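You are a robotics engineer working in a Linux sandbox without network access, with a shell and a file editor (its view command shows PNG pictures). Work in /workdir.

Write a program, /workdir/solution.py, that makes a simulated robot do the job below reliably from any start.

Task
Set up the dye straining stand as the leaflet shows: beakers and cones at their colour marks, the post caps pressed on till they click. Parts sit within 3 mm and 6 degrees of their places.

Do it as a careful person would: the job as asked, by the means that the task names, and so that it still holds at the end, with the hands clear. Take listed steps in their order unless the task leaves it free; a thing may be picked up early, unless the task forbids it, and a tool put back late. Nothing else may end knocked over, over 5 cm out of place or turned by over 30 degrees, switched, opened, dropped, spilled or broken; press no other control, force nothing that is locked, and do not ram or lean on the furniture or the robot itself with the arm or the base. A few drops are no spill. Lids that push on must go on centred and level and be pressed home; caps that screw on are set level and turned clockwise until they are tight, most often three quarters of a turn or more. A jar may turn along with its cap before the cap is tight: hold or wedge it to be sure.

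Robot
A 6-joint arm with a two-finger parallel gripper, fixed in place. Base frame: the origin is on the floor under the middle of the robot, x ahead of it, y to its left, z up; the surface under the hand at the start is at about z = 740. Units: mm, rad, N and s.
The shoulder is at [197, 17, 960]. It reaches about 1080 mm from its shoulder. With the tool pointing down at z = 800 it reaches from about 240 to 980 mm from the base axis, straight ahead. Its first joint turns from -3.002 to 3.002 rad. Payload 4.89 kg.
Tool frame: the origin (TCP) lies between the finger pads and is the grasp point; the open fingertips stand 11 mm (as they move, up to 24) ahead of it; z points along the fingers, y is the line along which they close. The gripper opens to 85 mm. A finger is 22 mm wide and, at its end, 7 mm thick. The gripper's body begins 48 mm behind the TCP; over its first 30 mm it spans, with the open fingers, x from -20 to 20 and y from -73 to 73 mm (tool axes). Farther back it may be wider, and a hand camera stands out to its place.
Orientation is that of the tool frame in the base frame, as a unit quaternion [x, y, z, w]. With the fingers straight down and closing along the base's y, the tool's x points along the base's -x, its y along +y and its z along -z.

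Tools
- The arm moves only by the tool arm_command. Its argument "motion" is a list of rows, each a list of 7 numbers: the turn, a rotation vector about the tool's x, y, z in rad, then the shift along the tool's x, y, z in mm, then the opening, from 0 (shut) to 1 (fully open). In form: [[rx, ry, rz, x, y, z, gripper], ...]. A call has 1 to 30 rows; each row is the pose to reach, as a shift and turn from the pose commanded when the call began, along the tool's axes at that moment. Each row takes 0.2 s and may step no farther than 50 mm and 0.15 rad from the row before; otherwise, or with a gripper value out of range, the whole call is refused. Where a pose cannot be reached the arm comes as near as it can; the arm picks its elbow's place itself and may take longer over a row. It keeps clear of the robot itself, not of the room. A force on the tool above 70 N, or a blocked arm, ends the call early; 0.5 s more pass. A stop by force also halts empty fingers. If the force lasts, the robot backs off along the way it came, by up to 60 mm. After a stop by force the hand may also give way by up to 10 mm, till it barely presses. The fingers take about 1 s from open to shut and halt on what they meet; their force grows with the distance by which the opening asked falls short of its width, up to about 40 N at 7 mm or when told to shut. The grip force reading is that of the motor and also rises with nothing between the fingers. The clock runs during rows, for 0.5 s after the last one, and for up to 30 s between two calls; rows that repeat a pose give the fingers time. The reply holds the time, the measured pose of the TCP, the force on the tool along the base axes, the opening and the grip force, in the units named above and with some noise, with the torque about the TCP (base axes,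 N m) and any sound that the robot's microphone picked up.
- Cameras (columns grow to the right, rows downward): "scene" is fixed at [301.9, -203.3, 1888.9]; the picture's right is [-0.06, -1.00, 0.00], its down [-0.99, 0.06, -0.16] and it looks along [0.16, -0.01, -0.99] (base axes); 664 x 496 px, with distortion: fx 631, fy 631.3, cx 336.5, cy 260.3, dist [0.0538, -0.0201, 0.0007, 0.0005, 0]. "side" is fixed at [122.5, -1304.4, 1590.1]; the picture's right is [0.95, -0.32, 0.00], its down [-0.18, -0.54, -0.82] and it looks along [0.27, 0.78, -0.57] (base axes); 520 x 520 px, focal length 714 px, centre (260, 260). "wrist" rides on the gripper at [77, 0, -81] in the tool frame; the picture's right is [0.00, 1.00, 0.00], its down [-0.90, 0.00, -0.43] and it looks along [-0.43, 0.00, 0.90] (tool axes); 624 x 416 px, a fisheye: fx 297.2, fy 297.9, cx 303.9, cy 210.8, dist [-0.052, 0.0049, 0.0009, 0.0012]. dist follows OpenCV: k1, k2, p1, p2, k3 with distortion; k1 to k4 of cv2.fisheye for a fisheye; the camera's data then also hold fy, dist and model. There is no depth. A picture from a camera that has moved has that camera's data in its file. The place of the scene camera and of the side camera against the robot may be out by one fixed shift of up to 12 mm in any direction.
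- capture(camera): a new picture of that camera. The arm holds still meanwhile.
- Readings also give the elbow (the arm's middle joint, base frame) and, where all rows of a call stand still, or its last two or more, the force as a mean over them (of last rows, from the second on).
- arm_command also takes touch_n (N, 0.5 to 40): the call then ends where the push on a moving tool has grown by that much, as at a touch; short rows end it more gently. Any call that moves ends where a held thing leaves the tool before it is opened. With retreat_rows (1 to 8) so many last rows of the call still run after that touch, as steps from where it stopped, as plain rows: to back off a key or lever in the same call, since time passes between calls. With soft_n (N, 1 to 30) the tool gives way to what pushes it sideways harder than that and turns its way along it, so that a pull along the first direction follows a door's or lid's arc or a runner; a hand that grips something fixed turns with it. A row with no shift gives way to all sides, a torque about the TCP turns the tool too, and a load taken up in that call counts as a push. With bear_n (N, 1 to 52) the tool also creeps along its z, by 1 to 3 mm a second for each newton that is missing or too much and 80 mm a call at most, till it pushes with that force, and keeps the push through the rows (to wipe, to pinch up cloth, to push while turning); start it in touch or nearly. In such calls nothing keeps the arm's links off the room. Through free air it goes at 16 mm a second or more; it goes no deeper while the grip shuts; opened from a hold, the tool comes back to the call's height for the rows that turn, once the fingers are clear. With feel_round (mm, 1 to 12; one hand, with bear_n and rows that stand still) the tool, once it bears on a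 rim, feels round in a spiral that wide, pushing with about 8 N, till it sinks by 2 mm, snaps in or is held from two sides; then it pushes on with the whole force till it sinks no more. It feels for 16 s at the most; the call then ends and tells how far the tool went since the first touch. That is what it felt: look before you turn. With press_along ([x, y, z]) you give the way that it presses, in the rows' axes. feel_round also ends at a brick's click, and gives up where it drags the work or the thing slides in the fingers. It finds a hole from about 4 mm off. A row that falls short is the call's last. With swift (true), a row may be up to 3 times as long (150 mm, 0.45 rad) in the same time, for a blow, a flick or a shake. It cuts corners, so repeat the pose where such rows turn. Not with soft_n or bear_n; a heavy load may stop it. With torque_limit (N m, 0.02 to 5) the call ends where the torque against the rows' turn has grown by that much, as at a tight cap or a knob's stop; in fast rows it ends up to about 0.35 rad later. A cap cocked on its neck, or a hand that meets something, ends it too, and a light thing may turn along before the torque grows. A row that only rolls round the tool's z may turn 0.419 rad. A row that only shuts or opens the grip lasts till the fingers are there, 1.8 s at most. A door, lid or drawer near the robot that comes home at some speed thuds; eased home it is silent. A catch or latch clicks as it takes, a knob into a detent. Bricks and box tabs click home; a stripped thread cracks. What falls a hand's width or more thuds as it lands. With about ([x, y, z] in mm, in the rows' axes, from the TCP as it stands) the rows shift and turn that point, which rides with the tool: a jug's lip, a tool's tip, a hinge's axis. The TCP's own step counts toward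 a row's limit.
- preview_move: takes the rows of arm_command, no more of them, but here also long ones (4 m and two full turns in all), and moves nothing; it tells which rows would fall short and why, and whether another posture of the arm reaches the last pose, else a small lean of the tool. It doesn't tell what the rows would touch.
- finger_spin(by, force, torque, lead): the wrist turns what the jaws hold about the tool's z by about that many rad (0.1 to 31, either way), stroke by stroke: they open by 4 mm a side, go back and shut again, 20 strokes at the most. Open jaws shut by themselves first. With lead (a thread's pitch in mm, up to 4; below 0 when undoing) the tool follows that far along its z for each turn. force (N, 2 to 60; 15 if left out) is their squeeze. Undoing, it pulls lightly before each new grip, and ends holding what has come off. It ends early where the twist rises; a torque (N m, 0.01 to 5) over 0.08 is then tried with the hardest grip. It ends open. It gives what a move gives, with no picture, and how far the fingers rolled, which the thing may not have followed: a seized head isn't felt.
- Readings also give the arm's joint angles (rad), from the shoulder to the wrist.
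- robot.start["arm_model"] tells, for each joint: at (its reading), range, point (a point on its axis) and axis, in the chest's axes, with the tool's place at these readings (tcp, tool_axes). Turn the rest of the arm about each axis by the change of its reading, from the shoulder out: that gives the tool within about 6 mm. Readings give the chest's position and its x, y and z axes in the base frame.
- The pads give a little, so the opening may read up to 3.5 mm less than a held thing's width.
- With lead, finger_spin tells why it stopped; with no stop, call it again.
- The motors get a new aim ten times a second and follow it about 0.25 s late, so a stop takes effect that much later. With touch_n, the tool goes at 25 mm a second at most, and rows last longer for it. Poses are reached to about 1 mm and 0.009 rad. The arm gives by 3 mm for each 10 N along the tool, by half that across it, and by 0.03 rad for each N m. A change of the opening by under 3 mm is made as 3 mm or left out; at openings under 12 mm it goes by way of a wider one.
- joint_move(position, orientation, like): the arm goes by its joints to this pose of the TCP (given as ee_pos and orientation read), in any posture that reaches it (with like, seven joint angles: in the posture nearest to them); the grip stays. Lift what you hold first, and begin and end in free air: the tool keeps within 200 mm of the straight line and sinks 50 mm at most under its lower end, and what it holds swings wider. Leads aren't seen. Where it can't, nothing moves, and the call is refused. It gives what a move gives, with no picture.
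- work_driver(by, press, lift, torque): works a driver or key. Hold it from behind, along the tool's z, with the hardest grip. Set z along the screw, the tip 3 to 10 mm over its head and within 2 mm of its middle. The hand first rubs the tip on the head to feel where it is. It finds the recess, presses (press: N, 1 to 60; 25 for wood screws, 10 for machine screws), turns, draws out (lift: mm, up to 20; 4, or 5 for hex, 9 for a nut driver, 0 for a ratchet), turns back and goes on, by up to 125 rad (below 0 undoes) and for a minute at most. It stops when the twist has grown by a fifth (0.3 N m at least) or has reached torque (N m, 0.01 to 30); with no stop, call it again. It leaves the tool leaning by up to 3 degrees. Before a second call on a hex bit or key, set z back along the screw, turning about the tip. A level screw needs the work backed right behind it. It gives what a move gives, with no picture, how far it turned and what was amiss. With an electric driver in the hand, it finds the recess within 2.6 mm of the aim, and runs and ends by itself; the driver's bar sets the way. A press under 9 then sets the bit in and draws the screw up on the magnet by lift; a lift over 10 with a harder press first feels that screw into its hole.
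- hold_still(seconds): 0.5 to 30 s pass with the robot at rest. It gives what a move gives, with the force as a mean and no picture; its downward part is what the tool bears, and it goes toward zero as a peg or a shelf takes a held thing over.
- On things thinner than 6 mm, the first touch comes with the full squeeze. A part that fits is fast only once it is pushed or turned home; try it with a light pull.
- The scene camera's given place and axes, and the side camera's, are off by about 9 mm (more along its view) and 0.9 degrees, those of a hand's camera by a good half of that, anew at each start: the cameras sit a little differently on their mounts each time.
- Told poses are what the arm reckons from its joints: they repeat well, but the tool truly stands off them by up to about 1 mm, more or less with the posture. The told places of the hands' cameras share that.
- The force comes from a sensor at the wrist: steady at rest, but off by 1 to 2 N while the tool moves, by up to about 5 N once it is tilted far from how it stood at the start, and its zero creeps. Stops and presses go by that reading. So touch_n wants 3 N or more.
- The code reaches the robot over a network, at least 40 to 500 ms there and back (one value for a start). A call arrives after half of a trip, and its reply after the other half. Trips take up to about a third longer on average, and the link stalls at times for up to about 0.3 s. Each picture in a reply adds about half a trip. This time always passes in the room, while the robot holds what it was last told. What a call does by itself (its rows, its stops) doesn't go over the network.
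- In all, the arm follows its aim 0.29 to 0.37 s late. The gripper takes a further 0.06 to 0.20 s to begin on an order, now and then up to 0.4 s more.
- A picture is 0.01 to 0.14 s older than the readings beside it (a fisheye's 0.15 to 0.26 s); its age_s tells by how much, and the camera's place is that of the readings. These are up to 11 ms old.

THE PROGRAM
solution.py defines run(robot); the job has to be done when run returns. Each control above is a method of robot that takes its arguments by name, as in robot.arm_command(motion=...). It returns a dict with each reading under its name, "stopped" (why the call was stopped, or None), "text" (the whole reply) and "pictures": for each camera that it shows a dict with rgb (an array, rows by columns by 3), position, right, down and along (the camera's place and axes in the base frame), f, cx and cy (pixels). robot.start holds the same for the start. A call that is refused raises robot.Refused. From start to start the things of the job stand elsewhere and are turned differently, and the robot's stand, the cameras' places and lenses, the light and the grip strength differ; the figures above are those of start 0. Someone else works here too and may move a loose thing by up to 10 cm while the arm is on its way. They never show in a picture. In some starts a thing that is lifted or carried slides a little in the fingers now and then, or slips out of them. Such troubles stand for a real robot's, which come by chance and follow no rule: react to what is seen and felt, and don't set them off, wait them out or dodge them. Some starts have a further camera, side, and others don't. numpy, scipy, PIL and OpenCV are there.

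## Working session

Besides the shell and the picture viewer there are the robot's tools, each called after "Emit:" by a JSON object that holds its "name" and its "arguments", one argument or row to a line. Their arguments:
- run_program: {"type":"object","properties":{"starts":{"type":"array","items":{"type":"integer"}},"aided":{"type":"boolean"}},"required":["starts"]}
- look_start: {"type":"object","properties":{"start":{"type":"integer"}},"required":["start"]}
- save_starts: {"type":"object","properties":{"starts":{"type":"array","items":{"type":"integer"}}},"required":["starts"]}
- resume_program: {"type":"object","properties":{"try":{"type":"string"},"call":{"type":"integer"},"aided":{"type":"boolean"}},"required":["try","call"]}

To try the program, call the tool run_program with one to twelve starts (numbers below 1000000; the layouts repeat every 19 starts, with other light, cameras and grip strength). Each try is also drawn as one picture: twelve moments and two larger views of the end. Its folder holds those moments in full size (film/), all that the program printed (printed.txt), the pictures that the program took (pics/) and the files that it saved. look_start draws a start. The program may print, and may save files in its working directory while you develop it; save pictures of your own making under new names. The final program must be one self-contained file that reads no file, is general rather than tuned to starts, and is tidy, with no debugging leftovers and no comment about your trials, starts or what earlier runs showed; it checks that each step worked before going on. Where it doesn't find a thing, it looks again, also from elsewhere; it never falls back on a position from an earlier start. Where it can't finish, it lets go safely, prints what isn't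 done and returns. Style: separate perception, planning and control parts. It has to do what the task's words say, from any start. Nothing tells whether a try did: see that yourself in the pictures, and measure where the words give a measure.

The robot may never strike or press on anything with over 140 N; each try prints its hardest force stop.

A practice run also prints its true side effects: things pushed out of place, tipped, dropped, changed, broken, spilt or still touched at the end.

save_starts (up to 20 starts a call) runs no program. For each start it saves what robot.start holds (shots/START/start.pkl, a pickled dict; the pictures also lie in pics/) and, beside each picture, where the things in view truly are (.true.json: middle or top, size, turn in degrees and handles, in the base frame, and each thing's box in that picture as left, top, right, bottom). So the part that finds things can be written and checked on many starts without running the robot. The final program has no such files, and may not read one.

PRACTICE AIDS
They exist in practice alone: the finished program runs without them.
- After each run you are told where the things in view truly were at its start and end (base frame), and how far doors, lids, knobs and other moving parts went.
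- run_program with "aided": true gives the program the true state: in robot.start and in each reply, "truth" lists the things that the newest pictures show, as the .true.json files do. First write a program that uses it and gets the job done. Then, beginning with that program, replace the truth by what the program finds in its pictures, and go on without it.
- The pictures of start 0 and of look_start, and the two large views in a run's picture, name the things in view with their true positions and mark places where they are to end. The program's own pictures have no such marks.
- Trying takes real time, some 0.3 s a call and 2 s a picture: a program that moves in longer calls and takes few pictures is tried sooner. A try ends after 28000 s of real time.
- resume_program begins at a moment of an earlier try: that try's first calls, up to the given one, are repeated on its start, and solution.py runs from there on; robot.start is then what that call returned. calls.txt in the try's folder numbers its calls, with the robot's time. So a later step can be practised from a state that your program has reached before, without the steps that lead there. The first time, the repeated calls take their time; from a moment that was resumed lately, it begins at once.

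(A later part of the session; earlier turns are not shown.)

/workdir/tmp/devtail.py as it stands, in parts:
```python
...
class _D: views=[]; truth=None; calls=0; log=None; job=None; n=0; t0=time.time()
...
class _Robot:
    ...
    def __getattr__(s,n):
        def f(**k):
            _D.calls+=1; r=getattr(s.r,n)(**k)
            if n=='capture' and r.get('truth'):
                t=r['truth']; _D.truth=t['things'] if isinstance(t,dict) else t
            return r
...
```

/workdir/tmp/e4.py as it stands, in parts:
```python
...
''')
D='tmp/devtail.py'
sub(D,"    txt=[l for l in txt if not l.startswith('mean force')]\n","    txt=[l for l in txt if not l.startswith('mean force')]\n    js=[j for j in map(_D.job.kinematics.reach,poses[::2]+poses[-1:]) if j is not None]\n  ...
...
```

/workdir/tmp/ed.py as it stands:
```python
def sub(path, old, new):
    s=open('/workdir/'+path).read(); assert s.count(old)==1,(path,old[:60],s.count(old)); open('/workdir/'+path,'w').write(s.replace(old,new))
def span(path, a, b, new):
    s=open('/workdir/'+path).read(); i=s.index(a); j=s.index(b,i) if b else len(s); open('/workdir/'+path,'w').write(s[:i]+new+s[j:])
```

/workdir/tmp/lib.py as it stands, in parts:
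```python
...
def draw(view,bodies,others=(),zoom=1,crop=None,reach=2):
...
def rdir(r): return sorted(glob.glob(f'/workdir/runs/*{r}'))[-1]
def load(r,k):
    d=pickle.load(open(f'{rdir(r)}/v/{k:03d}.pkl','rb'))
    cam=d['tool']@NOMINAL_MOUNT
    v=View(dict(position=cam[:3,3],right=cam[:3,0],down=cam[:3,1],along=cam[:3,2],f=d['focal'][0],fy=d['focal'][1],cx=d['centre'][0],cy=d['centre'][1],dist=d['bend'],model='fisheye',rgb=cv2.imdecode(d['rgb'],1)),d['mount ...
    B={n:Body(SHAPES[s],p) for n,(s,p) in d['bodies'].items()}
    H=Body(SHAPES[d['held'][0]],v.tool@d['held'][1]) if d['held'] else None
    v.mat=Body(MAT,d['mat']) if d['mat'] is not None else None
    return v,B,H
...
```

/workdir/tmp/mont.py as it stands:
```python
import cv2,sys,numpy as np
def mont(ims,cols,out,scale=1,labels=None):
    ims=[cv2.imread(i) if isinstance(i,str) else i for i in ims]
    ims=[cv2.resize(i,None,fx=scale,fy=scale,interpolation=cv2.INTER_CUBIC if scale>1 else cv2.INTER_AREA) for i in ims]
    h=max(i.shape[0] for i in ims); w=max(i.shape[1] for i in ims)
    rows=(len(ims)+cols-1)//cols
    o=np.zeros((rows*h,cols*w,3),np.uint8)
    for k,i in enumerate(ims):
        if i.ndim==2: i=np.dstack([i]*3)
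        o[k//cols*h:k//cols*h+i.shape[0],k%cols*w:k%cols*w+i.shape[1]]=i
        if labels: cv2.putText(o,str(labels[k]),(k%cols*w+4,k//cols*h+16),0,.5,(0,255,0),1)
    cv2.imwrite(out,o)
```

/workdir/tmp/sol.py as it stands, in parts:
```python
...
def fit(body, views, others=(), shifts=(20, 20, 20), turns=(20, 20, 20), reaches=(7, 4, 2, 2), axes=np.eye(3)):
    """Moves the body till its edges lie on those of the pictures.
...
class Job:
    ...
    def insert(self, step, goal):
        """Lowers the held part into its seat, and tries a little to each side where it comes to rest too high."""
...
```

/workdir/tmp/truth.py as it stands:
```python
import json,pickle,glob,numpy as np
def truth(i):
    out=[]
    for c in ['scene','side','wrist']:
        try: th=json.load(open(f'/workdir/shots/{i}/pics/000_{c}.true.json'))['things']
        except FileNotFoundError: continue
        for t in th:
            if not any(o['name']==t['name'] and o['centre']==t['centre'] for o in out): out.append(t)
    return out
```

Emit:
{"name": "run_program", "arguments": {
  "starts": [33,2,3,4,5,8],
  "aided": true
}}

```text
start 33: the program ran to its end; ended at 7744 s after 3625 calls; force stops 0; side effects: none; picture: runs/015_start33/film.png
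truly, at the start (base frame, mm): stand base middle [421.0, -242.0, 765.0], turned -89.0 degrees; well plate middle [244.0, 83.0, 755.0], turned 79.0 degrees; bridge middle [286.0, -246.0, 755.0], turned -89.0 degrees; square post middle [481.0, 139.0, 816.0], turned -89.0 degrees; square post middle [483.0, 59.0, 816.0], turned -89.0 degrees; yellow beaker middle [378.0, 60.0, 778.0], turned -89.0 degrees; yellow filter cone middle [495.0, -620.0, 789.0], turned -89.0 degrees; mesh sieve middle [376.0, -469.0, 759.0], turned -1.0 degrees; pink beaker middle [395.0, -45.0, 778.0], turned 46.0 degrees; pink filter cone middle [492.0, -472.0, 789.0], turned -89.0 degrees; mesh sieve middle [362.0, -549.0, 759.0], turned -169.0 degrees; teal beaker middle [354.0, 144.0, 778.0], turned 12.0 degrees; teal filter cone middle [493.0, -546.0, 789.0], turned -89.0 degrees; mesh sieve middle [336.0, -641.0, 759.0], turned 54.0 degrees; pestle middle [485.0, -26.0, 795.0], turned -89.0 degrees; post cap middle [268.0, -479.0, 758.0], turned 118.0 degrees
truly, at the end (base frame, mm): stand base middle [421.0, -242.0, 765.0], turned -89.0 degrees; well plate middle [439.0, -242.0, 777.0], turned -88.0 degrees; bridge middle [286.0, -246.0, 755.0], turned -89.0 degrees; square post middle [435.0, -114.0, 822.0], turned -89.0 degrees; square post middle [442.0, -370.0, 822.0], turned -179.0 degrees; yellow beaker middle [437.0, -168.0, 800.0], turned -114.0 degrees; yellow filter cone middle [495.0, -620.0, 789.0], turned -89.0 degrees; mesh sieve middle [376.0, -469.0, 759.0], turned -1.0 degrees; pink beaker middle [439.0, -243.0, 800.0], turned 179.0 degrees; pink filter cone middle [492.0, -472.0, 789.0], turned -89.0 degrees; mesh sieve middle [362.0, -549.0, 759.0], turned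 -169.0 degrees; teal beaker middle [441.0, -317.0, 800.0], turned 57.0 degrees; teal filter cone middle [493.0, -546.0, 789.0], turned -89.0 degrees; mesh sieve middle [336.0, -641.0, 759.0], turned 54.0 degrees; pestle middle [485.0, -26.0, 795.0], turned -89.0 degrees; post cap middle [268.0, -479.0, 758.0], turned 118.0 degrees
Setback: the post slipped out of the fingers.
Setback: the first post would not go into its place.
Setback: the yellow beaker slipped out of the fingers.
Setback: the yellow beaker does not sit in its place.
Setback: the pink beaker does not sit in its place.
Setback: the yellow beaker could not be taken the right way up.
Setback: the yellow beaker could not be taken the right way up.
Setback: the yellow beaker could not be taken the right way up.
Setback: the yellow beaker could not be taken the right way up.
Not done: yellow beaker, bridge, first cap, second cap, yellow cone, pink cone, teal cone, sieve for the yellow cone, sieve for the pink cone, sieve for the teal cone, pestle.

start 2: the program ran to its end; ended at 2339 s after 1026 calls; force stops 0; side effects: none; picture: runs/015_start2/film.png
truly, at the start (base frame, mm): stand base middle [530.0, -240.0, 765.0], turned -90.0 degrees; well plate middle [360.0, 54.0, 755.0], turned -110.0 degrees; bridge middle [358.0, -215.0, 755.0], turned -98.0 degrees; square post middle [600.0, 140.0, 816.0], turned -90.0 degrees; square post middle [600.0, 60.0, 816.0], turned -90.0 degrees; yellow beaker middle [495.0, 63.0, 778.0], turned -90.0 degrees; yellow filter cone middle [595.0, -619.0, 789.0], turned -90.0 degrees; mesh sieve middle [443.0, -436.0, 759.0], turned -80.0 degrees; pink beaker middle [531.0, -22.0, 778.0], turned 141.0 degrees; pink filter cone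 middle [595.0, -471.0, 789.0], turned -90.0 degrees; mesh sieve middle [498.0, -521.0, 759.0], turned -139.0 degrees; teal beaker middle [543.0, 135.0, 778.0], turned -46.0 degrees; teal filter cone middle [595.0, -545.0, 789.0], turned -90.0 degrees; mesh sieve middle [427.0, -638.0, 759.0], turned 111.0 degrees; pestle middle [594.0, 7.0, 795.0], turned 81.0 degrees; post cap middle [355.0, -529.0, 758.0], turned -107.0 degrees
truly, at the end (base frame, mm): stand base middle [530.0, -240.0, 765.0], turned -90.0 degrees; well plate middle [548.0, -240.0, 777.0], turned -90.0 degrees; bridge middle [358.0, -215.0, 755.0], turned -98.0 degrees; square post middle [548.0, -368.0, 822.0], turned 90.0 degrees; square post middle [548.0, -112.0, 822.0], turned -90.0 degrees; yellow beaker middle [349.0, 338.0, 24.0], turned -165.0 degrees; yellow filter cone middle [595.0, -619.0, 789.0], turned -90.0 degrees; mesh sieve middle [443.0, -436.0, 759.0], turned -80.0 degrees; pink beaker middle [548.0, -240.0, 800.0], turned -107.0 degrees; pink filter cone middle [595.0, -471.0, 789.0], turned -90.0 degrees; mesh sieve middle [498.0, -521.0, 759.0], turned -139.0 degrees; teal beaker middle [634.0, -636.0, 24.0], turned -66.0 degrees; teal filter cone middle [595.0, -545.0, 789.0], turned -90.0 degrees; mesh sieve middle [427.0, -638.0, 759.0], turned 111.0 degrees; pestle middle [601.0, 9.0, 795.0], turned 79.0 degrees; post cap middle [355.0, -529.0, 758.0], turned -107.0 degrees
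Setback: the post slipped out of the fingers.
Setback: the post slipped out of the fingers.
Setback: the yellow beaker slipped out of the fingers.
Setback: no yellow beaker was found that the hand can take.
Setback: the pink beaker slipped out of the fingers.
Setback: the teal beaker slipped out of the fingers.
Setback: no teal beaker was found that the hand can take.
Setback: no yellow beaker was found that the hand can take.
Setback: no yellow beaker was found that the hand can take.
Setback: no teal beaker was found that the hand can take.
Setback: no teal beaker was found that the hand can take.
Setback: no yellow beaker was found that the hand can take.
Setback: no yellow beaker was found that the hand can take.
Setback: no teal beaker was found that the hand can take.
Setback: no teal beaker was found that the hand can take.
Not done: yellow beaker, teal beaker, bridge, first cap, second cap, yellow cone, pink cone, teal cone, sieve for the yellow cone, sieve for the pink cone, sieve for the teal cone, pestle.

start 3: the program ran to its end; ended at 5027 s after 2778 calls; force stops 0; side effects: airer was pushed out of place; airer is still touched; picture: runs/015_start3/film.png
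truly, at the start (base frame, mm): stand base middle [430.0, -390.0, 765.0], turned -90.0 degrees; well plate middle [295.0, -85.0, 755.0], turned -90.0 degrees; bridge middle [277.0, -446.0, 755.0], turned -100.0 degrees; square post middle [500.0, -10.0, 816.0], turned -90.0 degrees; square post middle [500.0, -90.0, 816.0], turned -90.0 degrees; yellow beaker middle [395.0, -87.0, 778.0], turned -90.0 degrees; yellow filter cone middle [495.0, -769.0, 789.0], turned -90.0 degrees; mesh sieve middle [385.0, -602.0, 759.0], turned -90.0 degrees; pink beaker middle [480.0, -160.0, 778.0], turned -172.0 degrees; pink filter cone middle [495.0, -621.0, 789.0], turned -90.0 degrees; mesh sieve middle [407.0, -771.0, 759.0], turned 70.0 degrees; teal beaker middle [395.0, -5.0, 778.0], turned -90.0 degrees; teal filter cone middle [495.0, -695.0, 789.0], turned -90.0 degrees; mesh sieve middle [313.0, -777.0, 759.0], turned -100.0 degrees; pestle middle [524.0, -225.0, 795.0], turned -33.0 degrees; post cap middle [295.0, -630.0, 758.0], turned -90.0 degrees
truly, at the end (base frame, mm): stand base middle [430.0, -390.0, 765.0], turned -90.0 degrees; well plate middle [448.0, -390.0, 777.0], turned 90.0 degrees; bridge middle [277.0, -446.0, 755.0], turned -100.0 degrees; square post middle [448.0, -518.0, 822.0], turned 180.0 degrees; square post middle [448.0, -262.0, 822.0], turned 180.0 degrees; yellow beaker middle [448.0, -317.0, 800.0], turned -119.0 degrees; yellow filter cone middle [495.0, -769.0, 789.0], turned -90.0 degrees; mesh sieve middle [385.0, -602.0, 759.0], turned -90.0 degrees; pink beaker middle [308.0, -154.0, 778.0], turned -33.0 degrees; pink filter cone middle [495.0, -621.0, 789.0], turned -90.0 degrees; mesh sieve middle [407.0, -771.0,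 759.0], turned 70.0 degrees; teal beaker middle [395.0, -5.0, 778.0], turned -90.0 degrees; teal filter cone middle [495.0, -695.0, 789.0], turned -90.0 degrees; mesh sieve middle [313.0, -777.0, 759.0], turned -100.0 degrees; pestle middle [524.0, -225.0, 795.0], turned -33.0 degrees; post cap middle [295.0, -630.0, 758.0], turned -90.0 degrees
Setback: the well plate slipped out of the fingers.
Setback: the pink beaker slipped out of the fingers.
Setback: the pink beaker could not be taken the right way up.
Setback: the arm did not get to the teal beaker.
Setback: the arm did not get to the teal beaker.
Setback: no pink beaker was found that the hand can take.
Setback: no pink beaker was found that the hand can take.
Setback: the arm did not get to the teal beaker.
Setback: the arm did not get to the teal beaker.
Setback: no pink beaker was found that the hand can take.
Setback: the arm did not get to the pink beaker.
Setback: the arm did not get to the teal beaker.
Setback: the arm did not get to the teal beaker.
Not done: pink beaker, teal beaker, bridge, first cap, second cap, yellow cone, pink cone, teal cone, sieve for the yellow cone, sieve for the pink cone, sieve for the teal cone, pestle.

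start 4: the program ran to its end; ended at 1022 s after 658 calls; force stops 0; side effects: none; picture: runs/015_start4/film.png
truly, at the start (base frame, mm): stand base middle [480.0, -290.0, 765.0], turned -90.0 degrees; well plate middle [334.0, -23.0, 755.0], turned -97.0 degrees; bridge middle [345.0, -290.0, 755.0], turned -90.0 degrees; square post middle [550.0, 90.0, 816.0], turned -90.0 degrees; square post middle [550.0, 10.0, 816.0], turned -90.0 degrees; yellow beaker middle [420.0, 1.0, 778.0], turned -160.0 degrees; yellow filter cone middle [545.0, -669.0, 789.0], turned -90.0 degrees; mesh sieve middle [415.0, -514.0, 759.0], turned -96.0 degrees; pink beaker middle [504.0, -54.0, 778.0], turned -176.0 degrees; pink filter cone middle [545.0, -521.0, 789.0], turned -90.0 degrees; mesh sieve middle [435.0, -588.0, 759.0], turned -90.0 degrees; teal beaker middle [492.0, 89.0, 778.0], turned -62.0 degrees; teal filter cone middle [545.0, -595.0, 789.0], turned -90.0 degrees; mesh sieve middle [372.0, -685.0, 759.0], turned -25.0 degrees; pestle middle [571.0, -116.0, 795.0], turned 18.0 degrees; post cap middle [332.0, -511.0, 758.0], turned 127.0 degrees
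truly, at the end (base frame, mm): stand base middle [480.0, -290.0, 765.0], turned -90.0 degrees; well plate middle [498.0, -290.0, 777.0], turned -90.0 degrees; bridge middle [497.0, -290.0, 872.0], turned -90.0 degrees; square post middle [498.0, -418.0, 822.0], turned -90.0 degrees; square post middle [498.0, -162.0, 822.0], turned -90.0 degrees; yellow beaker middle [498.0, -216.0, 800.0], turned 154.0 degrees; yellow filter cone middle [498.0, -216.0, 860.0], turned 33.0 degrees; mesh sieve middle [498.0, -216.0, 895.0], turned -65.0 degrees; pink beaker middle [498.0, -290.0, 800.0], turned 169.0 degrees; pink filter cone middle [498.0, -290.0, 860.0], turned -75.0 degrees; mesh sieve middle [498.0, -291.0, 895.0], turned -76.0 degrees; teal beaker middle [498.0, -365.0, 800.0], turned -122.0 degrees; teal filter cone middle [497.0, -365.0, 860.0], turned -90.0 degrees; mesh sieve middle [497.0, -364.0, 895.0], turned -9.0 degrees; pestle middle [444.0, -408.0, 801.0], turned -86.0 degrees; post cap middle [498.0, -162.0, 887.0], turned -160.0 degrees
Setback: the post slipped out of the fingers.
Setback: the cap slipped out of the fingers.
Setback: the yellow cone slipped out of the fingers.
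Setback: the pestle slipped out of the fingers.
The stand is set up.

start 5: the program ran to its end; ended at 3526 s after 2853 calls; force stops 0; side effects: none; picture: runs/015_start5/film.png
truly, at the start (base frame, mm): stand base middle [535.0, -190.0, 765.0], turned -89.0 degrees; well plate middle [356.0, 189.0, 755.0], turned 93.0 degrees; bridge middle [366.0, -168.0, 755.0], turned 92.0 degrees; square post middle [602.0, 191.0, 816.0], turned -89.0 degrees; square post middle [602.0, 111.0, 816.0], turned -89.0 degrees; yellow beaker middle [497.0, 113.0, 778.0], turned -89.0 degrees; yellow filter cone middle [603.0, -568.0, 789.0], turned -89.0 degrees; mesh sieve middle [455.0, -405.0, 759.0], turned -179.0 degrees; pink beaker middle [473.0, 46.0, 778.0], turned 101.0 degrees; pink filter cone middle [602.0, -420.0, 789.0], turned -89.0 degrees; mesh sieve middle [493.0, -488.0, 759.0], turned -89.0 degrees; teal beaker middle [531.0, 188.0, 778.0], turned -109.0 degrees; teal filter cone middle [603.0, -494.0, 789.0], turned -89.0 degrees; mesh sieve middle [463.0, -574.0, 759.0], turned -120.0 degrees; pestle middle [553.0, 21.0, 795.0], turned 119.0 degrees; post cap middle [398.0, -364.0, 758.0], turned 129.0 degrees
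truly, at the end (base frame, mm): stand base middle [535.0, -190.0, 765.0], turned -89.0 degrees; well plate middle [553.0, -190.0, 777.0], turned -90.0 degrees; bridge middle [553.0, -190.0, 872.0], turned -89.0 degrees; square post middle [552.0, -61.0, 822.0], turned -90.0 degrees; square post middle [554.0, -318.0, 822.0], turned 91.0 degrees; yellow beaker middle [553.0, -116.0, 800.0], turned -165.0 degrees; yellow filter cone middle [552.0, -116.0, 860.0], turned -84.0 degrees; mesh sieve middle [552.0, -115.0, 895.0], turned -149.0 degrees; pink beaker middle [553.0, -190.0, 800.0], turned 71.0 degrees; pink filter cone middle [553.0, -190.0, 860.0], turned -89.0 degrees; mesh sieve middle [553.0, -190.0, 895.0], turned -77.0 degrees; teal beaker middle [554.0, -264.0, 800.0], turned -168.0 degrees; teal filter cone middle [554.0, -264.0, 860.0], turned -75.0 degrees; mesh sieve middle [529.0, -358.0, 771.0], turned -113.0 degrees; pestle middle [552.0, 21.0, 795.0], turned 119.0 degrees; post cap middle [552.0, -61.0, 887.0], turned 150.0 degrees
Setback: the post slipped out of the fingers.
Setback: the post slipped out of the fingers.
Setback: the bridge slipped out of the fingers.
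Setback: the cap slipped out of the fingers.
Setback: the cap slipped out of the fingers.
Setback: the yellow cone slipped out of the fingers.
Setback: the sieve slipped out of the fingers.
Setback: the sieve slipped out of the fingers.
Setback: no sieve was found that the hand can take.
Setback: the sieve for the teal cone could not be taken the right way up.
Setback: the arm did not get to the sieve.
Setback: the arm did not get to the sieve.
Setback: the sieve for the teal cone could not be taken the right way up.
Not done: sieve for the teal cone, pestle.

start 8: the program ran to its end; ended at 1372 s after 1018 calls; force stops 0; side effects: none; picture: runs/015_start8/film.png
truly, at the start (base frame, mm): stand base middle [532.0, -378.0, 765.0], turned 100.0 degrees; well plate middle [377.0, -16.0, 755.0], turned -93.0 degrees; bridge middle [391.0, -391.0, 755.0], turned -90.0 degrees; square post middle [593.0, -9.0, 816.0], turned -90.0 degrees; square post middle [594.0, -89.0, 816.0], turned -90.0 degrees; yellow beaker middle [489.0, -87.0, 778.0], turned -90.0 degrees; yellow filter cone middle [594.0, -768.0, 789.0], turned -90.0 degrees; mesh sieve middle [483.0, -602.0, 759.0], turned -90.0 degrees; pink beaker middle [517.0, -157.0, 778.0], turned -118.0 degrees; pink filter cone middle [593.0, -620.0, 789.0], turned -90.0 degrees; mesh sieve middle [483.0, -688.0, 759.0], turned -90.0 degrees; teal beaker middle [473.0, -22.0, 778.0], turned 1.0 degrees; teal filter cone middle [593.0, -694.0, 789.0], turned -90.0 degrees; mesh sieve middle [518.0, -766.0, 759.0], turned -97.0 degrees; pestle middle [606.0, -129.0, 795.0], turned -154.0 degrees; post cap middle [307.0, -574.0, 749.0], turned 169.0 degrees
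truly, at the end (base frame, mm): stand base middle [532.0, -378.0, 765.0], turned 100.0 degrees; well plate middle [514.0, -381.0, 777.0], turned -80.0 degrees; bridge middle [514.0, -381.0, 872.0], turned -80.0 degrees; square post middle [493.0, -254.0, 822.0], turned -170.0 degrees; square post middle [535.0, -507.0, 822.0], turned -80.0 degrees; yellow beaker middle [527.0, -454.0, 800.0], turned 74.0 degrees; yellow filter cone middle [527.0, -454.0, 860.0], turned -90.0 degrees; mesh sieve middle [526.0, -453.0, 895.0], turned -90.0 degrees; pink beaker middle [514.0, -380.0, 800.0], turned -146.0 degrees; pink filter cone middle [514.0, -380.0, 860.0], turned -27.0 degrees; mesh sieve middle [514.0, -380.0, 895.0], turned -90.0 degrees; teal beaker middle [502.0, -308.0, 800.0], turned -176.0 degrees; teal filter cone middle [502.0, -308.0, 860.0], turned -75.0 degrees; mesh sieve middle [502.0, -308.0, 895.0], turned -142.0 degrees; pestle middle [548.0, -255.0, 801.0], turned 67.0 degrees; post cap middle [493.0, -254.0, 887.0], turned -143.0 degrees
Setback: the well plate slipped out of the fingers.
Setback: the post slipped out of the fingers.
Setback: the yellow beaker slipped out of the fingers.
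Setback: the pink beaker slipped out of the fingers.
Setback: the teal beaker slipped out of the fingers.
Setback: the pink cone slipped out of the fingers.
Setback: the pestle slipped out of the fingers.
The stand is set up.
```

```bash
cd /workdir && tail -qn1 runs/015_*/dev.txt; grep -c SHOULDER runs/015_*/dev.txt; grep -c leant runs/015_*/dev.txt; grep -nE "STEP|INDUCED|SETBACK|study|locate|plan |stayed|leant|SHOULDER" runs/015_start3/dev.txt | cut -c1-200 | head -64
```

```text
END real=5900 14:03:18
END real=8432 14:02:48
END real=11384 14:02:47
END real=1542 14:02:47
END real=5452 14:02:47
END real=2160 14:03:23
runs/015_start2/dev.txt:0
runs/015_start3/dev.txt:53
runs/015_start33/dev.txt:1
runs/015_start4/dev.txt:0
runs/015_start5/dev.txt:8
runs/015_start8/dev.txt:0
runs/015_start2/dev.txt:0
runs/015_start3/dev.txt:138
runs/015_start33/dev.txt:0
runs/015_start4/dev.txt:0
runs/015_start5/dev.txt:0
runs/015_start8/dev.txt:1
12:STEP well plate t=42 real=113 call=26
13:  plan loose well plate 0 final (295.4 -84.7 748.7 | yaw 90.0 tilt 0.0) lean 30/30 yaw 90/-90 open 72
15:  locate loose well plate 0 True (295.7 -84.7 748.6 | yaw 90.0 tilt 0.0) moved [ 0.35  0.03 -0.13] sup 0.98
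21:INDUCED drop at [ 310.27 -161.38  970.51] False
22:SETBACK the well plate slipped out of the fingers
24:STEP well plate t=99 real=163 call=62
26:  locate loose well plate 0 True (299.4 -108.6 748.8 | yaw 72.8 tilt 0.0) moved [-16.95  14.94 -27.06] sup 0.98
30:  study loose well plate 0 True (299.5 -108.3 748.6 | yaw 72.7 tilt 0.0) moved [ 0.15  0.29 -0.15] sup 0.97 TRUE well plate err [ 0.53 -0.28 -0.37] tilt 0
31:  plan loose well plate 0 final (299.5 -108.3 748.6 | yaw 72.7 tilt 0.0) lean 30/30 yaw 73/-90 open 72
33:  stayed True sup 0.97
65:STEP first post t=179 real=281 call=132
66:  plan loose post 0 final (500.5 -89.3 748.8 | yaw -0.9 tilt 0.0) lean 0/0 yaw -1/-90 open 36
68:  locate loose post 0 True (501.3 -89.7 748.8 | yaw 89.9 tilt 0.0) moved [ 0.8  -0.38  0.03] sup 0.68
96:STEP second post t=218 real=338 call=151
97:  plan loose post 1 final (500.6 -8.9 748.8 | yaw 1.4 tilt 0.0) lean 0/0 yaw 1/-90 open 36
99:  locate loose post 1 True (501.0 -9.4 748.8 | yaw 0.1 tilt 0.0) moved [ 0.42 -0.48 -0.03] sup 0.67
127:STEP yellow beaker t=258 real=391 call=171
128:  plan loose yellow beaker 0 final (395.1 -86.9 748.7 | yaw -30.0 tilt 0.0) lean 6/6 yaw -30/-60 open 62
130:  locate loose yellow beaker 0 True (395.3 -86.6 748.8 | yaw 12.4 tilt 0.0) moved [0.18 0.33 0.05] sup 0.87
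159:STEP pink beaker t=306 real=458 call=234
160:  plan loose pink beaker 0 final (480.0 -160.0 748.8 | yaw -45.0 tilt 0.0) lean 0/0 yaw -45/-60 open 62
162:  locate loose pink beaker 0 True (480.6 -159.3 748.8 | yaw 6.5 tilt 0.0) moved [0.56 0.64 0.02] sup 0.86
168:INDUCED drop at [ 403.54 -176.41  978.14] True
169:SETBACK the pink beaker slipped out of the fingers
174:STEP pink beaker t=330 real=491 call=249
176:  locate loose pink beaker 0 False (396.4 -172.6 751.6 | yaw -47.8 tilt 7.5) moved [0. 0. 0.] sup 0.00
178:  locate loose pink beaker 0 False (396.4 -172.6 751.6 | yaw -47.8 tilt 7.5) moved [0. 0. 0.] sup 0.00
180:  locate loose pink beaker 0 False (396.4 -172.6 751.6 | yaw -47.8 tilt 7.5) moved [0. 0. 0.] sup 0.00
182:  locate loose pink beaker 0 False (396.4 -172.6 751.6 | yaw -47.8 tilt 7.5) moved [0. 0. 0.] sup 0.00
184:  locate loose pink beaker 0 False (396.4 -172.6 751.6 | yaw -47.8 tilt 7.5) moved [0. 0. 0.] sup 0.00
202:  study loose pink beaker 0 False (308.8 -153.9 806.8 | yaw 174.3 tilt 180.0) moved [0. 0. 0.] sup 0.29 TRUE pink beaker err [ 0.8   0.1  -0.18] tilt 180
204:  locate loose pink beaker 0 False (308.8 -153.9 806.8 | yaw 174.3 tilt 180.0) moved [0. 0. 0.] sup 0.03
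206:  locate loose pink beaker 0 False (308.8 -153.9 806.8 | yaw 174.3 tilt 180.0) moved [0. 0. 0.] sup 0.29
208:  locate loose pink beaker 0 False (308.8 -153.9 806.8 | yaw 174.3 tilt 180.0) moved [0. 0. 0.] sup 0.39
210:  locate loose pink beaker 0 False (308.8 -153.9 806.8 | yaw 174.3 tilt 180.0) moved [0. 0. 0.] sup 0.47
211:   send 15 {} ok short [ 0.15  0.11 -0.56] F [-0.4  0.5 -1.1] op 85.3 the upper arm leant on something, up to 12 N SHOULDER -0.83
213:  locate loose pink beaker 0 False (308.8 -153.9 806.8 | yaw 174.3 tilt 180.0) moved [0. 0. 0.] sup 0.49
214:   send 28 {} ok short [ 0.4  -0.58  0.05] F [-0.7  0.2 -0.6] op 85.3 the upper arm leant on something, up to 12 N SHOULDER -0.84
229:  plan loose pink beaker 0 REGRIP (308.5 -153.9 806.8 | yaw 105.0 tilt 180.0) lean 54/39 yaw -75/-161 open 62
231:  locate loose pink beaker 0 False (308.5 -153.9 806.8 | yaw 176.4 tilt 180.0) moved [0. 0. 0.] sup 0.45
233:  locate loose pink beaker 0 False (308.5 -153.9 806.8 | yaw 176.4 tilt 180.0) moved [0. 0. 0.] sup 0.04
235:  locate loose pink beaker 0 False (308.5 -153.9 806.8 | yaw 176.4 tilt 180.0) moved [0. 0. 0.] sup 0.29
237:  locate loose pink beaker 0 False (308.5 -153.9 806.8 | yaw 176.4 tilt 180.0) moved [0. 0. 0.] sup 0.39
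239:  locate loose pink beaker 0 False (308.5 -153.9 806.8 | yaw 176.4 tilt 180.0) moved [0. 0. 0.] sup 0.46
240:   send 15 {} ok short [-1.22 -0.17 -0.21] F [-1.   0.2 -1. ] op 85.3 the upper arm leant on something, up to 13 N SHOULDER -0.84
242:  locate loose pink beaker 0 False (308.5 -153.9 806.8 | yaw 176.4 tilt 180.0) moved [0. 0. 0.] sup 0.48
243:   send 29 {} ok short [1.03 0.42 0.33] F [-0.8  0.  -1.4] op 85.3 the upper arm leant on something, up to 16 N SHOULDER -0.83
261:  study loose pink beaker 0 False (308.7 -153.8 806.8 | yaw 179.6 tilt 180.0) moved [0. 0. 0.] sup 0.29 TRUE pink beaker err [ 0.71  0.23 -0.18] tilt 180
263:  locate loose pink beaker 0 False (308.7 -153.8 806.8 | yaw 179.6 tilt 180.0) moved [0. 0. 0.] sup 0.04
265:  locate loose pink beaker 0 False (308.7 -153.8 806.8 | yaw 179.6 tilt 180.0) moved [0. 0. 0.] sup 0.29
267:  locate loose pink beaker 0 False (308.7 -153.8 806.8 | yaw 179.6 tilt 180.0) moved [0. 0. 0.] sup 0.39
269:  locate loose pink beaker 0 False (308.7 -153.8 806.8 | yaw 179.6 tilt 180.0) moved [0. 0. 0.] sup 0.47
270:   send 15 {} ok short [-0.42 -0.15  0.03] F [-1.1  0.8 -1.5] op 85.3 the upper arm leant on something, up to 11 N SHOULDER -0.84
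272:  locate loose pink beaker 0 False (308.7 -153.8 806.8 | yaw 179.6 tilt 180.0) moved [0. 0. 0.] sup 0.51
273:   send 28 {} ok short [-0.87 -0.17 -2.65] F [-1.6  0.3 -1.3] op 85.3 the upper arm leant on something, up to 17 N SHOULDER -0.83
288:  plan loose pink beaker 0 REGRIP (308.7 -153.9 806.8 | yaw 105.0 tilt 180.0) lean 54/39 yaw -75/-161 open 62
290:  locate loose pink beaker 0 False (308.7 -153.9 806.8 | yaw 176.1 tilt 180.0) moved [0. 0. 0.] sup 0.40
292:  locate loose pink beaker 0 False (308.7 -153.9 806.8 | yaw 176.1 tilt 180.0) moved [0. 0. 0.] sup 0.05
294:  locate loose pink beaker 0 False (308.7 -153.9 806.8 | yaw 176.1 tilt 180.0) moved [0. 0. 0.] sup 0.29
296:  locate loose pink beaker 0 False (308.7 -153.9 806.8 | yaw 176.1 tilt 180.0) moved [0. 0. 0.] sup 0.39
298:  locate loose pink beaker 0 False (308.7 -153.9 806.8 | yaw 176.1 tilt 180.0) moved [0. 0. 0.] sup 0.46
299:   send 14 {} ok short [0.46 0.76 0.91] F [-0.9  1.1 -1.6] op 85.3 the upper arm leant on something, up to 15 N SHOULDER -0.83
301:  locate loose pink beaker 0 False (308.7 -153.9 806.8 | yaw 176.1 tilt 180.0) moved [0. 0. 0.] sup 0.49
302:   send 28 {} ok short [-0.36 -0.22 -0.98] F [-1.8  0.7 -1.8] op 85.3 the upper arm leant on something, up to 12 N SHOULDER -0.83
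```

```bash
cd /workdir && python3 - <<'EOF'
import sys; sys.path.insert(0,'tmp')
from ed import *
sub('tmp/devtail.py',"            _D.calls+=1; r=","            if time.time()-_D.t0>2300: raise SystemExit('practice time is up')\n            _D.calls+=1; r=")
EOF
grep -n -B3 -A1 "leant" runs/015_start8/dev.txt | cut -c1-220; echo; grep -nE "STEP|INDUCED|SETBACK|study|locate|plan |stayed|leant|SHOULDER" runs/015_start33/dev.txt | cut -c1-190 | sed -n '5,62p'
```

```text
334-  plan loose teal beaker 0 REGRIP (471.4 -43.5 771.9 | yaw -78.8 tilt 90.0) lean 54/36 yaw 101/-15 open 62
335-   look 101 t=696 aim-view [ 0.59  0.79 -0.18] 0.23
336-  stayed True sup 0.66
337:   send 16 {'touch_n': 4} ok short [-0.17  0.03  0.4 ] F [-1.7  1.3 -1. ] op 62.4 the upper arm leant on something, up to 7 N
338-   look 102 t=704 aim-view [ 0.07 -0.63  0.41] 0.18

44:STEP first post t=118 real=195 call=67
45:  plan loose post 0 final (482.8 59.9 748.3 | yaw -0.5 tilt 0.0) lean 0/0 yaw -0/1 open 36
47:  locate loose post 0 True (483.9 59.8 748.3 | yaw 1.2 tilt 0.0) moved [ 1.13 -0.15 -0.01] sup 0.68
53:INDUCED drop at [ 435.64 -113.21 1012.45] True
54:SETBACK the post slipped out of the fingers
59:STEP first post t=145 real=227 call=81
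61:  locate loose post 0 False (422.6 -109.9 769.4 | yaw 1.5 tilt 7.7) moved [0. 0. 0.] sup 0.04
63:  locate loose post 0 False (422.6 -109.9 769.4 | yaw 1.5 tilt 7.7) moved [0. 0. 0.] sup 0.08
65:  locate loose post 0 False (422.6 -109.9 769.4 | yaw 1.5 tilt 7.7) moved [0. 0. 0.] sup 0.10
67:  locate loose post 0 False (422.6 -109.9 769.4 | yaw 1.5 tilt 7.7) moved [0. 0. 0.] sup 0.11
69:  locate loose post 0 False (422.6 -109.9 769.4 | yaw 1.5 tilt 7.7) moved [0. 0. 0.] sup 0.09
79:  study loose post 0 True (436.7 -55.4 749.7 | yaw 80.7 tilt 13.6) moved [ 0.24 -0.22 -0.44] sup 0.83 TRUE square post err [ 0.18  0.22 -1.16] tilt 14
80:  plan loose post 0 final (436.7 -55.4 749.7 | yaw -9.3 tilt 13.6) lean 10/24 yaw -9/1 open 36
82:  stayed True sup 0.88
219:SETBACK the first post would not go into its place
229:STEP second post t=468 real=856 call=240
231:  locate loose post 0 True (436.3 -56.5 751.9 | yaw -9.7 tilt 14.4) moved [-1.52 -0.39  1.76] sup 0.83
235:  study loose post 0 True (437.2 -56.1 749.7 | yaw -9.6 tilt 14.4) moved [ 0.93  0.09 -2.2 ] sup 0.83 TRUE square post err [-0.17  0.82 -1.38] tilt 15
236:  plan loose post 0 final (437.2 -56.1 749.7 | yaw -9.6 tilt 14.4) lean 10/24 yaw -10/-89 open 36
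238:  stayed True sup 0.88
267:STEP first post t=538 real=950 call=295
268:  plan loose post 1 final (480.3 140.0 748.3 | yaw 0.6 tilt 0.0) lean 0/0 yaw 1/1 open 36
271:  locate loose post 1 True (481.0 139.9 748.3 | yaw 2.1 tilt 0.0) moved [ 0.63 -0.17 -0.02] sup 0.70
299:STEP yellow beaker t=576 real=1009 call=314
300:  plan loose yellow beaker 0 final (377.6 59.9 748.3 | yaw -120.0 tilt 0.0) lean 12/12 yaw -120/-90 open 62
302:  locate loose yellow beaker 0 True (378.6 60.2 748.3 | yaw 19.7 tilt 0.0) moved [1.   0.32 0.05] sup 0.85
309:SETBACK the yellow beaker slipped out of the fingers
314:STEP yellow beaker t=634 real=1081 call=422
316:  locate loose yellow beaker 0 True (375.2 60.2 748.3 | yaw -121.8 tilt 0.0) moved [ 2.94  1.63 -4.75] sup 0.67
320:  study loose yellow beaker 0 True (375.3 60.8 748.2 | yaw -128.6 tilt 0.0) moved [ 0.12  0.62 -0.1 ] sup 0.77 TRUE yellow beaker err [ 0.31  0.83 -0.77] tilt 0
321:  plan loose yellow beaker 0 final (375.3 60.8 748.2 | yaw -15.0 tilt 0.0) lean 12/12 yaw -15/-45 open 62
323:  stayed True sup 0.76
356:SETBACK the yellow beaker does not sit in its place
361:STEP pink beaker t=742 real=1232 call=583
363:  locate loose yellow beaker 0 False (437.2 -168.9 770.1 | yaw -45.0 tilt 1.6) moved [0. 0. 0.] sup 0.35
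365:  locate loose yellow beaker 0 False (437.2 -168.9 770.1 | yaw -45.0 tilt 1.6) moved [0. 0. 0.] sup 0.35
367:  locate loose yellow beaker 0 True (438.1 -167.6 769.7 | yaw -10.6 tilt 1.5) moved [ 0.33  0.42 -0.42] sup 0.52
371:  study loose yellow beaker 0 False (438.1 -167.6 769.7 | yaw -10.6 tilt 1.5) moved [0. 0. 0.] sup 0.47 TRUE yellow beaker err [ 0.3   0.28 -1.3 ] tilt 0
373:  locate loose yellow beaker 0 False (438.1 -167.6 769.7 | yaw -10.6 tilt 1.5) moved [0. 0. 0.] sup 0.38
375:  locate loose yellow beaker 0 False (438.1 -167.6 769.7 | yaw -10.6 tilt 1.5) moved [0. 0. 0.] sup 0.36
377:  locate loose yellow beaker 0 True (438.1 -167.5 769.3 | yaw 18.7 tilt 1.4) moved [ 0.09 -0.02 -0.41] sup 0.52
381:  study loose yellow beaker 0 False (438.1 -167.5 769.3 | yaw 18.7 tilt 1.4) moved [0. 0. 0.] sup 0.47 TRUE yellow beaker err [ 0.39  0.26 -1.71] tilt 0
389:  plan loose pink beaker 0 final (383.5 -41.6 748.3 | yaw -30.0 tilt 0.0) lean 12/12 yaw -30/-45 open 62
391:  locate loose pink beaker 0 True (382.7 -41.9 748.3 | yaw -0.5 tilt 0.0) moved [-0.76 -0.25  0.01] sup 0.67
424:SETBACK the pink beaker does not sit in its place
429:STEP pink beaker t=948 real=1535 call=745
431:  locate loose pink beaker 0 False (439.3 -242.5 770.1 | yaw -45.1 tilt 1.2) moved [0. 0. 0.] sup 0.38
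433:  locate loose pink beaker 0 False (439.3 -242.5 770.1 | yaw -45.1 tilt 1.2) moved [0. 0. 0.] sup 0.47
435:  locate loose pink beaker 0 True (439.6 -242.0 769.7 | yaw -46.4 tilt 1.1) moved [ 0.04  0.03 -0.43] sup 0.54
439:  study loose pink beaker 0 False (439.6 -242.0 769.7 | yaw -46.4 tilt 1.1) moved [0. 0. 0.] sup 0.41 TRUE pink beaker err [ 0.03  0.01 -1.33] tilt 0
441:  locate loose pink beaker 0 False (439.6 -242.0 769.7 | yaw -46.4 tilt 1.1) moved [0. 0. 0.] sup 0.37
443:  locate loose pink beaker 0 False (439.6 -242.0 769.7 | yaw -46.4 tilt 1.1) moved [0. 0. 0.] sup 0.47
445:  locate loose pink beaker 0 True (439.6 -241.7 769.4 | yaw -41.5 tilt 1.1) moved [ 0.02  0.17 -0.26] sup 0.53
449:  study loose pink beaker 0 False (439.6 -241.7 769.4 | yaw -41.5 tilt 1.1) moved [0. 0. 0.] sup 0.40 TRUE pink beaker err [ 0.05  0.18 -1.59] tilt 0
460:  study loose pink beaker 0 False (439.6 -241.9 770.1 | yaw 0.2 tilt 1.3) moved [0. 0. 0.] sup 0.42 TRUE pink beaker err [-0.05  0.05 -0.94] tilt 0
462:  locate loose pink beaker 0 False (439.6 -241.9 770.1 | yaw 0.2 tilt 1.3) moved [0. 0. 0.] sup 0.38
464:  locate loose pink beaker 0 False (439.6 -241.9 770.1 | yaw 0.2 tilt 1.3) moved [0. 0. 0.] sup 0.46
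466:  locate loose pink beaker 0 True (439.6 -241.7 769.1 | yaw 11.7 tilt 0.9) moved [ 0.18  0.12 -0.92] sup 0.54
```

```bash
cd /workdir && sed -n '82,112p;340,356p' runs/015_start33/dev.txt | cut -c1-170; cat tmp/crop.py; grep -n "look" runs/015_start3/dev.txt | sed -n '44,60p' | cut -c1-30 | tr '\n' ' '
```

```text
  stayed True sup 0.88
   send 18 {'touch_n': 4} ok short [ 0.91 -0.98 -0.22] F [0.  0.8 0.5] op 35.5 
   look 35 t=356 aim-view [ 0.92 -0.88 -0.56] 0.23
    held sup 0.61 n 63 d [-0.43  0.24 -0.  ] rot [0.3  0.   0.09] FRESH
    TRUE square post in tool [-8.51 -1.09 30.59] err [0.34 1.33 0.77] tilt 14 est 13.6
  grasped op 22.1 of 22 gf 20.4
   look 36 t=362 aim-view [-0.44 -0.17  0.19] 0.29
    held sup 0.64 n 63 d [-0.   -0.02 -0.  ] rot [-0.01 -0.   -0.04] 
    TRUE square post in tool [-8.21 -0.82 30.43] err [0.05 1.04 0.94] tilt 0 est 0.3
  REVIEW moved loose pink beaker 0 [-4.83  2.83  0.03]
    stand True [ 0.53  0.14 -0.06] 0.01
   send 9 {'touch_n': 6} ok short [0.48 0.29 0.33] F [0.6 1.2 1.6] op 22.1 
   look 37 t=365 aim-view [0.27 0.51 0.23] 0.28
    held sup 0.67 n 63 d [ 0.01 -0.01 -0.  ] rot [-0.02 -0.   -0.05] 
    TRUE square post in tool [-8.36 -0.32 30.25] err [0.21 0.53 1.11] tilt 0 est 0.3
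    stand True [-0.01 -0.21 -0.05] 0.01
   send 2 {'touch_n': 6} ok short [-0.4  -0.3  -0.01] F [0.8 0.9 1.2] op 22.1 
   send 2 {'touch_n': 5} ok short [-0.3  -0.1  -0.61] F [0.9 1.2 1.4] op 22.1 
   send 15 {'touch_n': 5} NOT short [  0.2    0.   -16.91] F [-0.2  1.1  1.9] op 22.1 stopped in row 7: TOUCH
   look 38 t=371 aim-view [-0.24 -0.11  0.2 ] 0.09
    held sup 0.66 n 64 d [-0.02  0.   -0.  ] rot [-0.01 -0.   -0.04] 
    TRUE square post in tool [-7.83 -0.79 30.35] err [-0.34  1.    1.01] tilt 0 est 0.2
    misfit [ 0.26 13.68  0.44]
   send 6 {'bear_n': 9, 'soft_n': 2} ok short [ 0.5 -0.1  2.7] F [0.1 1.3 1.3] op 22.1 
   look 39 t=375 aim-view [0.41 0.17 0.27] 0.05
    held sup 0.65 n 64 d [-0.01 -0.   -0.  ] rot [-0.03 -0.   -0.04] 
    TRUE square post in tool [-7.74 -0.72 30.42] err [-0.44  0.94  0.94] tilt 0 est 0.3
    misfit [ 0.77 10.71  0.49]
    misfit [ 0.77 10.71  0.49]
   look 40 t=377 aim-view [-0.14 -0.1  -0.14] 0.38
    held sup 0.64 n 65 d [-0.  0. -0.] rot [ 0.01 -0.   -0.03] 
   send 2 {'touch_n': 5} ok short [ 0.    0.37 -0.26] F [0.2 0.4 0.4] op 48.0 
   send 13 {'touch_n': 5} NOT short [ 0.4  -0.03 -3.96] F [0.2 0.1 1.1] op 48.0 stopped in row 13: TOUCH
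   look 90 t=725 aim-view [-0.49  0.13  0.02] 0.06
    held sup 0.71 n 63 d [0.03 0.07 0.  ] rot [ 0.08 -0.    0.02] 
    TRUE yellow beaker in tool [-2.76 -0.55 25.41] err [ 0.36  0.44 -0.11] tilt 1 est 0.5
    misfit [0.12 0.95 0.41]
    misfit [0.12 0.95 0.41]
   look 91 t=731 aim-view [0.8  0.61 0.12] 0.04
    stand True [-0.29  0.04 -0.06] 0.03
    misfit [0.27 0.44 0.49]
   look 92 t=733 aim-view [-0.34  0.47  0.33] 0.03
    stand True [ 0.1  -0.01 -0.1 ] 0.01
    misfit [0.8  0.16 1.6 ]
   look 93 t=735 aim-view [-0.2  -0.74 -0.2 ] 0.04
    stand True [ 0.05 -0.05  0.12] 0.01
    misfit [ 0.81 -0.04  1.66]
SETBACK the yellow beaker does not sit in its place
from lib import *
# crop.py run ks zoom half [raw]: crops round the TCP (or named body)
r=sys.argv[1]; ks=[int(k) for k in sys.argv[2].split(',')]; z=float(sys.argv[3]); h=int(sys.argv[4]); opt=sys.argv[5:] 
ims=[];labs=[]
for k in ks:
    v,B,H=load(r,k); bs=list(B.values())+([H] if H else [])
    c=H.middle if H else apply(v.tool,70*Z)
    for o in opt:
        if o in B: c=B[o].middle
    if 'fit' in opt and H:
        H=fit_held(H,v,list(B.values())).body; bs[-1]=H
    for raw in ([0,1] if 'both' in opt else [int('raw' in opt)]):
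        im=draw(v,[] if raw else bs,bs,z,(c,h))
        if 'gamma' in opt: im=(255*(im/255.)**.55).astype(np.uint8)
        ims.append(im); labs.append(k)
mont(ims,min(len(ims),max(1,int(1700/(2*h*z)))),'/workdir/tmp/a.png',1,labs)
170:   look 44 t=327 aim-view  171:   look 45 t=330 aim-view  175:   look 46 t=335 aim-view  177:   look 47 t=340 aim-view  179:   look 48 t=353 aim-view  181:   look 49 t=373 aim-view  183:   look 50 t=392 aim-view  185:   look 51 t=411 aim-view  186:   look 52 t=414 aim-view  187:   look 53 t=417 aim-view  188:   look 54 t=421 aim-view  189:   look 55 t=424 aim-view  192:   look 56 t=458 aim-view  193:   look 57 t=461 aim-view  194:   look 58 t=464 aim-view  195:   look 59 t=468 aim-view  196:   look 60 t=471 aim-view  
```

```bash
cd /workdir/tmp && cat > t26.py <<'EOF'
from lib import *
ims=[]
def add(R,ks,name,kb,z=3,h=52):
    b=load(R,kb)[1]; b=b[name]
    for k in ks:
        v,B,H=load(R,k); o=[x for n,x in B.items() if n!=name]
        s=fit(b,[v],o,(1,1,1),(.5,.5,.5),(3,2)); print(R,k,'%.2f'%s.support,s.count)
        ims.append(np.vstack([draw(v,[],o,z,(b.middle,h)),draw(v,[s.body],o,z,(b.middle,h))]))
add('015_start33',(91,92,93),'loose yellow beaker 0',91)
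L=[l for l in open(rdir('015_start3')+'/dev.txt')][198:204]; print(L)
add('015_start3',(63,64,65),'loose pink beaker 0',64)
cv2.imwrite('a.png',np.hstack(ims))
EOF
python3 t26.py
```

```text
015_start33 91 0.43 82
015_start33 92 0.45 82
015_start33 93 0.45 82
['   look 62 t=481 aim-view [-0.64  0.32 -1.26] 0.29\n', '   look 63 t=486 aim-view [-0.55 -0.51 -0.63] 0.35\n', '   look 64 t=491 aim-view [0.5  0.61 0.57] 0.48\n', '  study loose pink beaker 0 False (308.8 -153.9 806.8 | yaw 174.3 tilt 180.0) moved [0. 0. 0.] sup 0.29 TRUE pink beaker err [ 0.8   0.1  -0.18] tilt 180\n', '   look 65 t=497 aim-view [-0.28 -0.67  0.27] 0.34\n', '  locate loose pink beaker 0 False (308.8 -153.9 806.8 | yaw 174.3 tilt 180.0) moved [0. 0. 0.] sup 0.03\n']
015_start3 63 0.09 82
015_start3 64 0.52 113
015_start3 65 0.03 82
```

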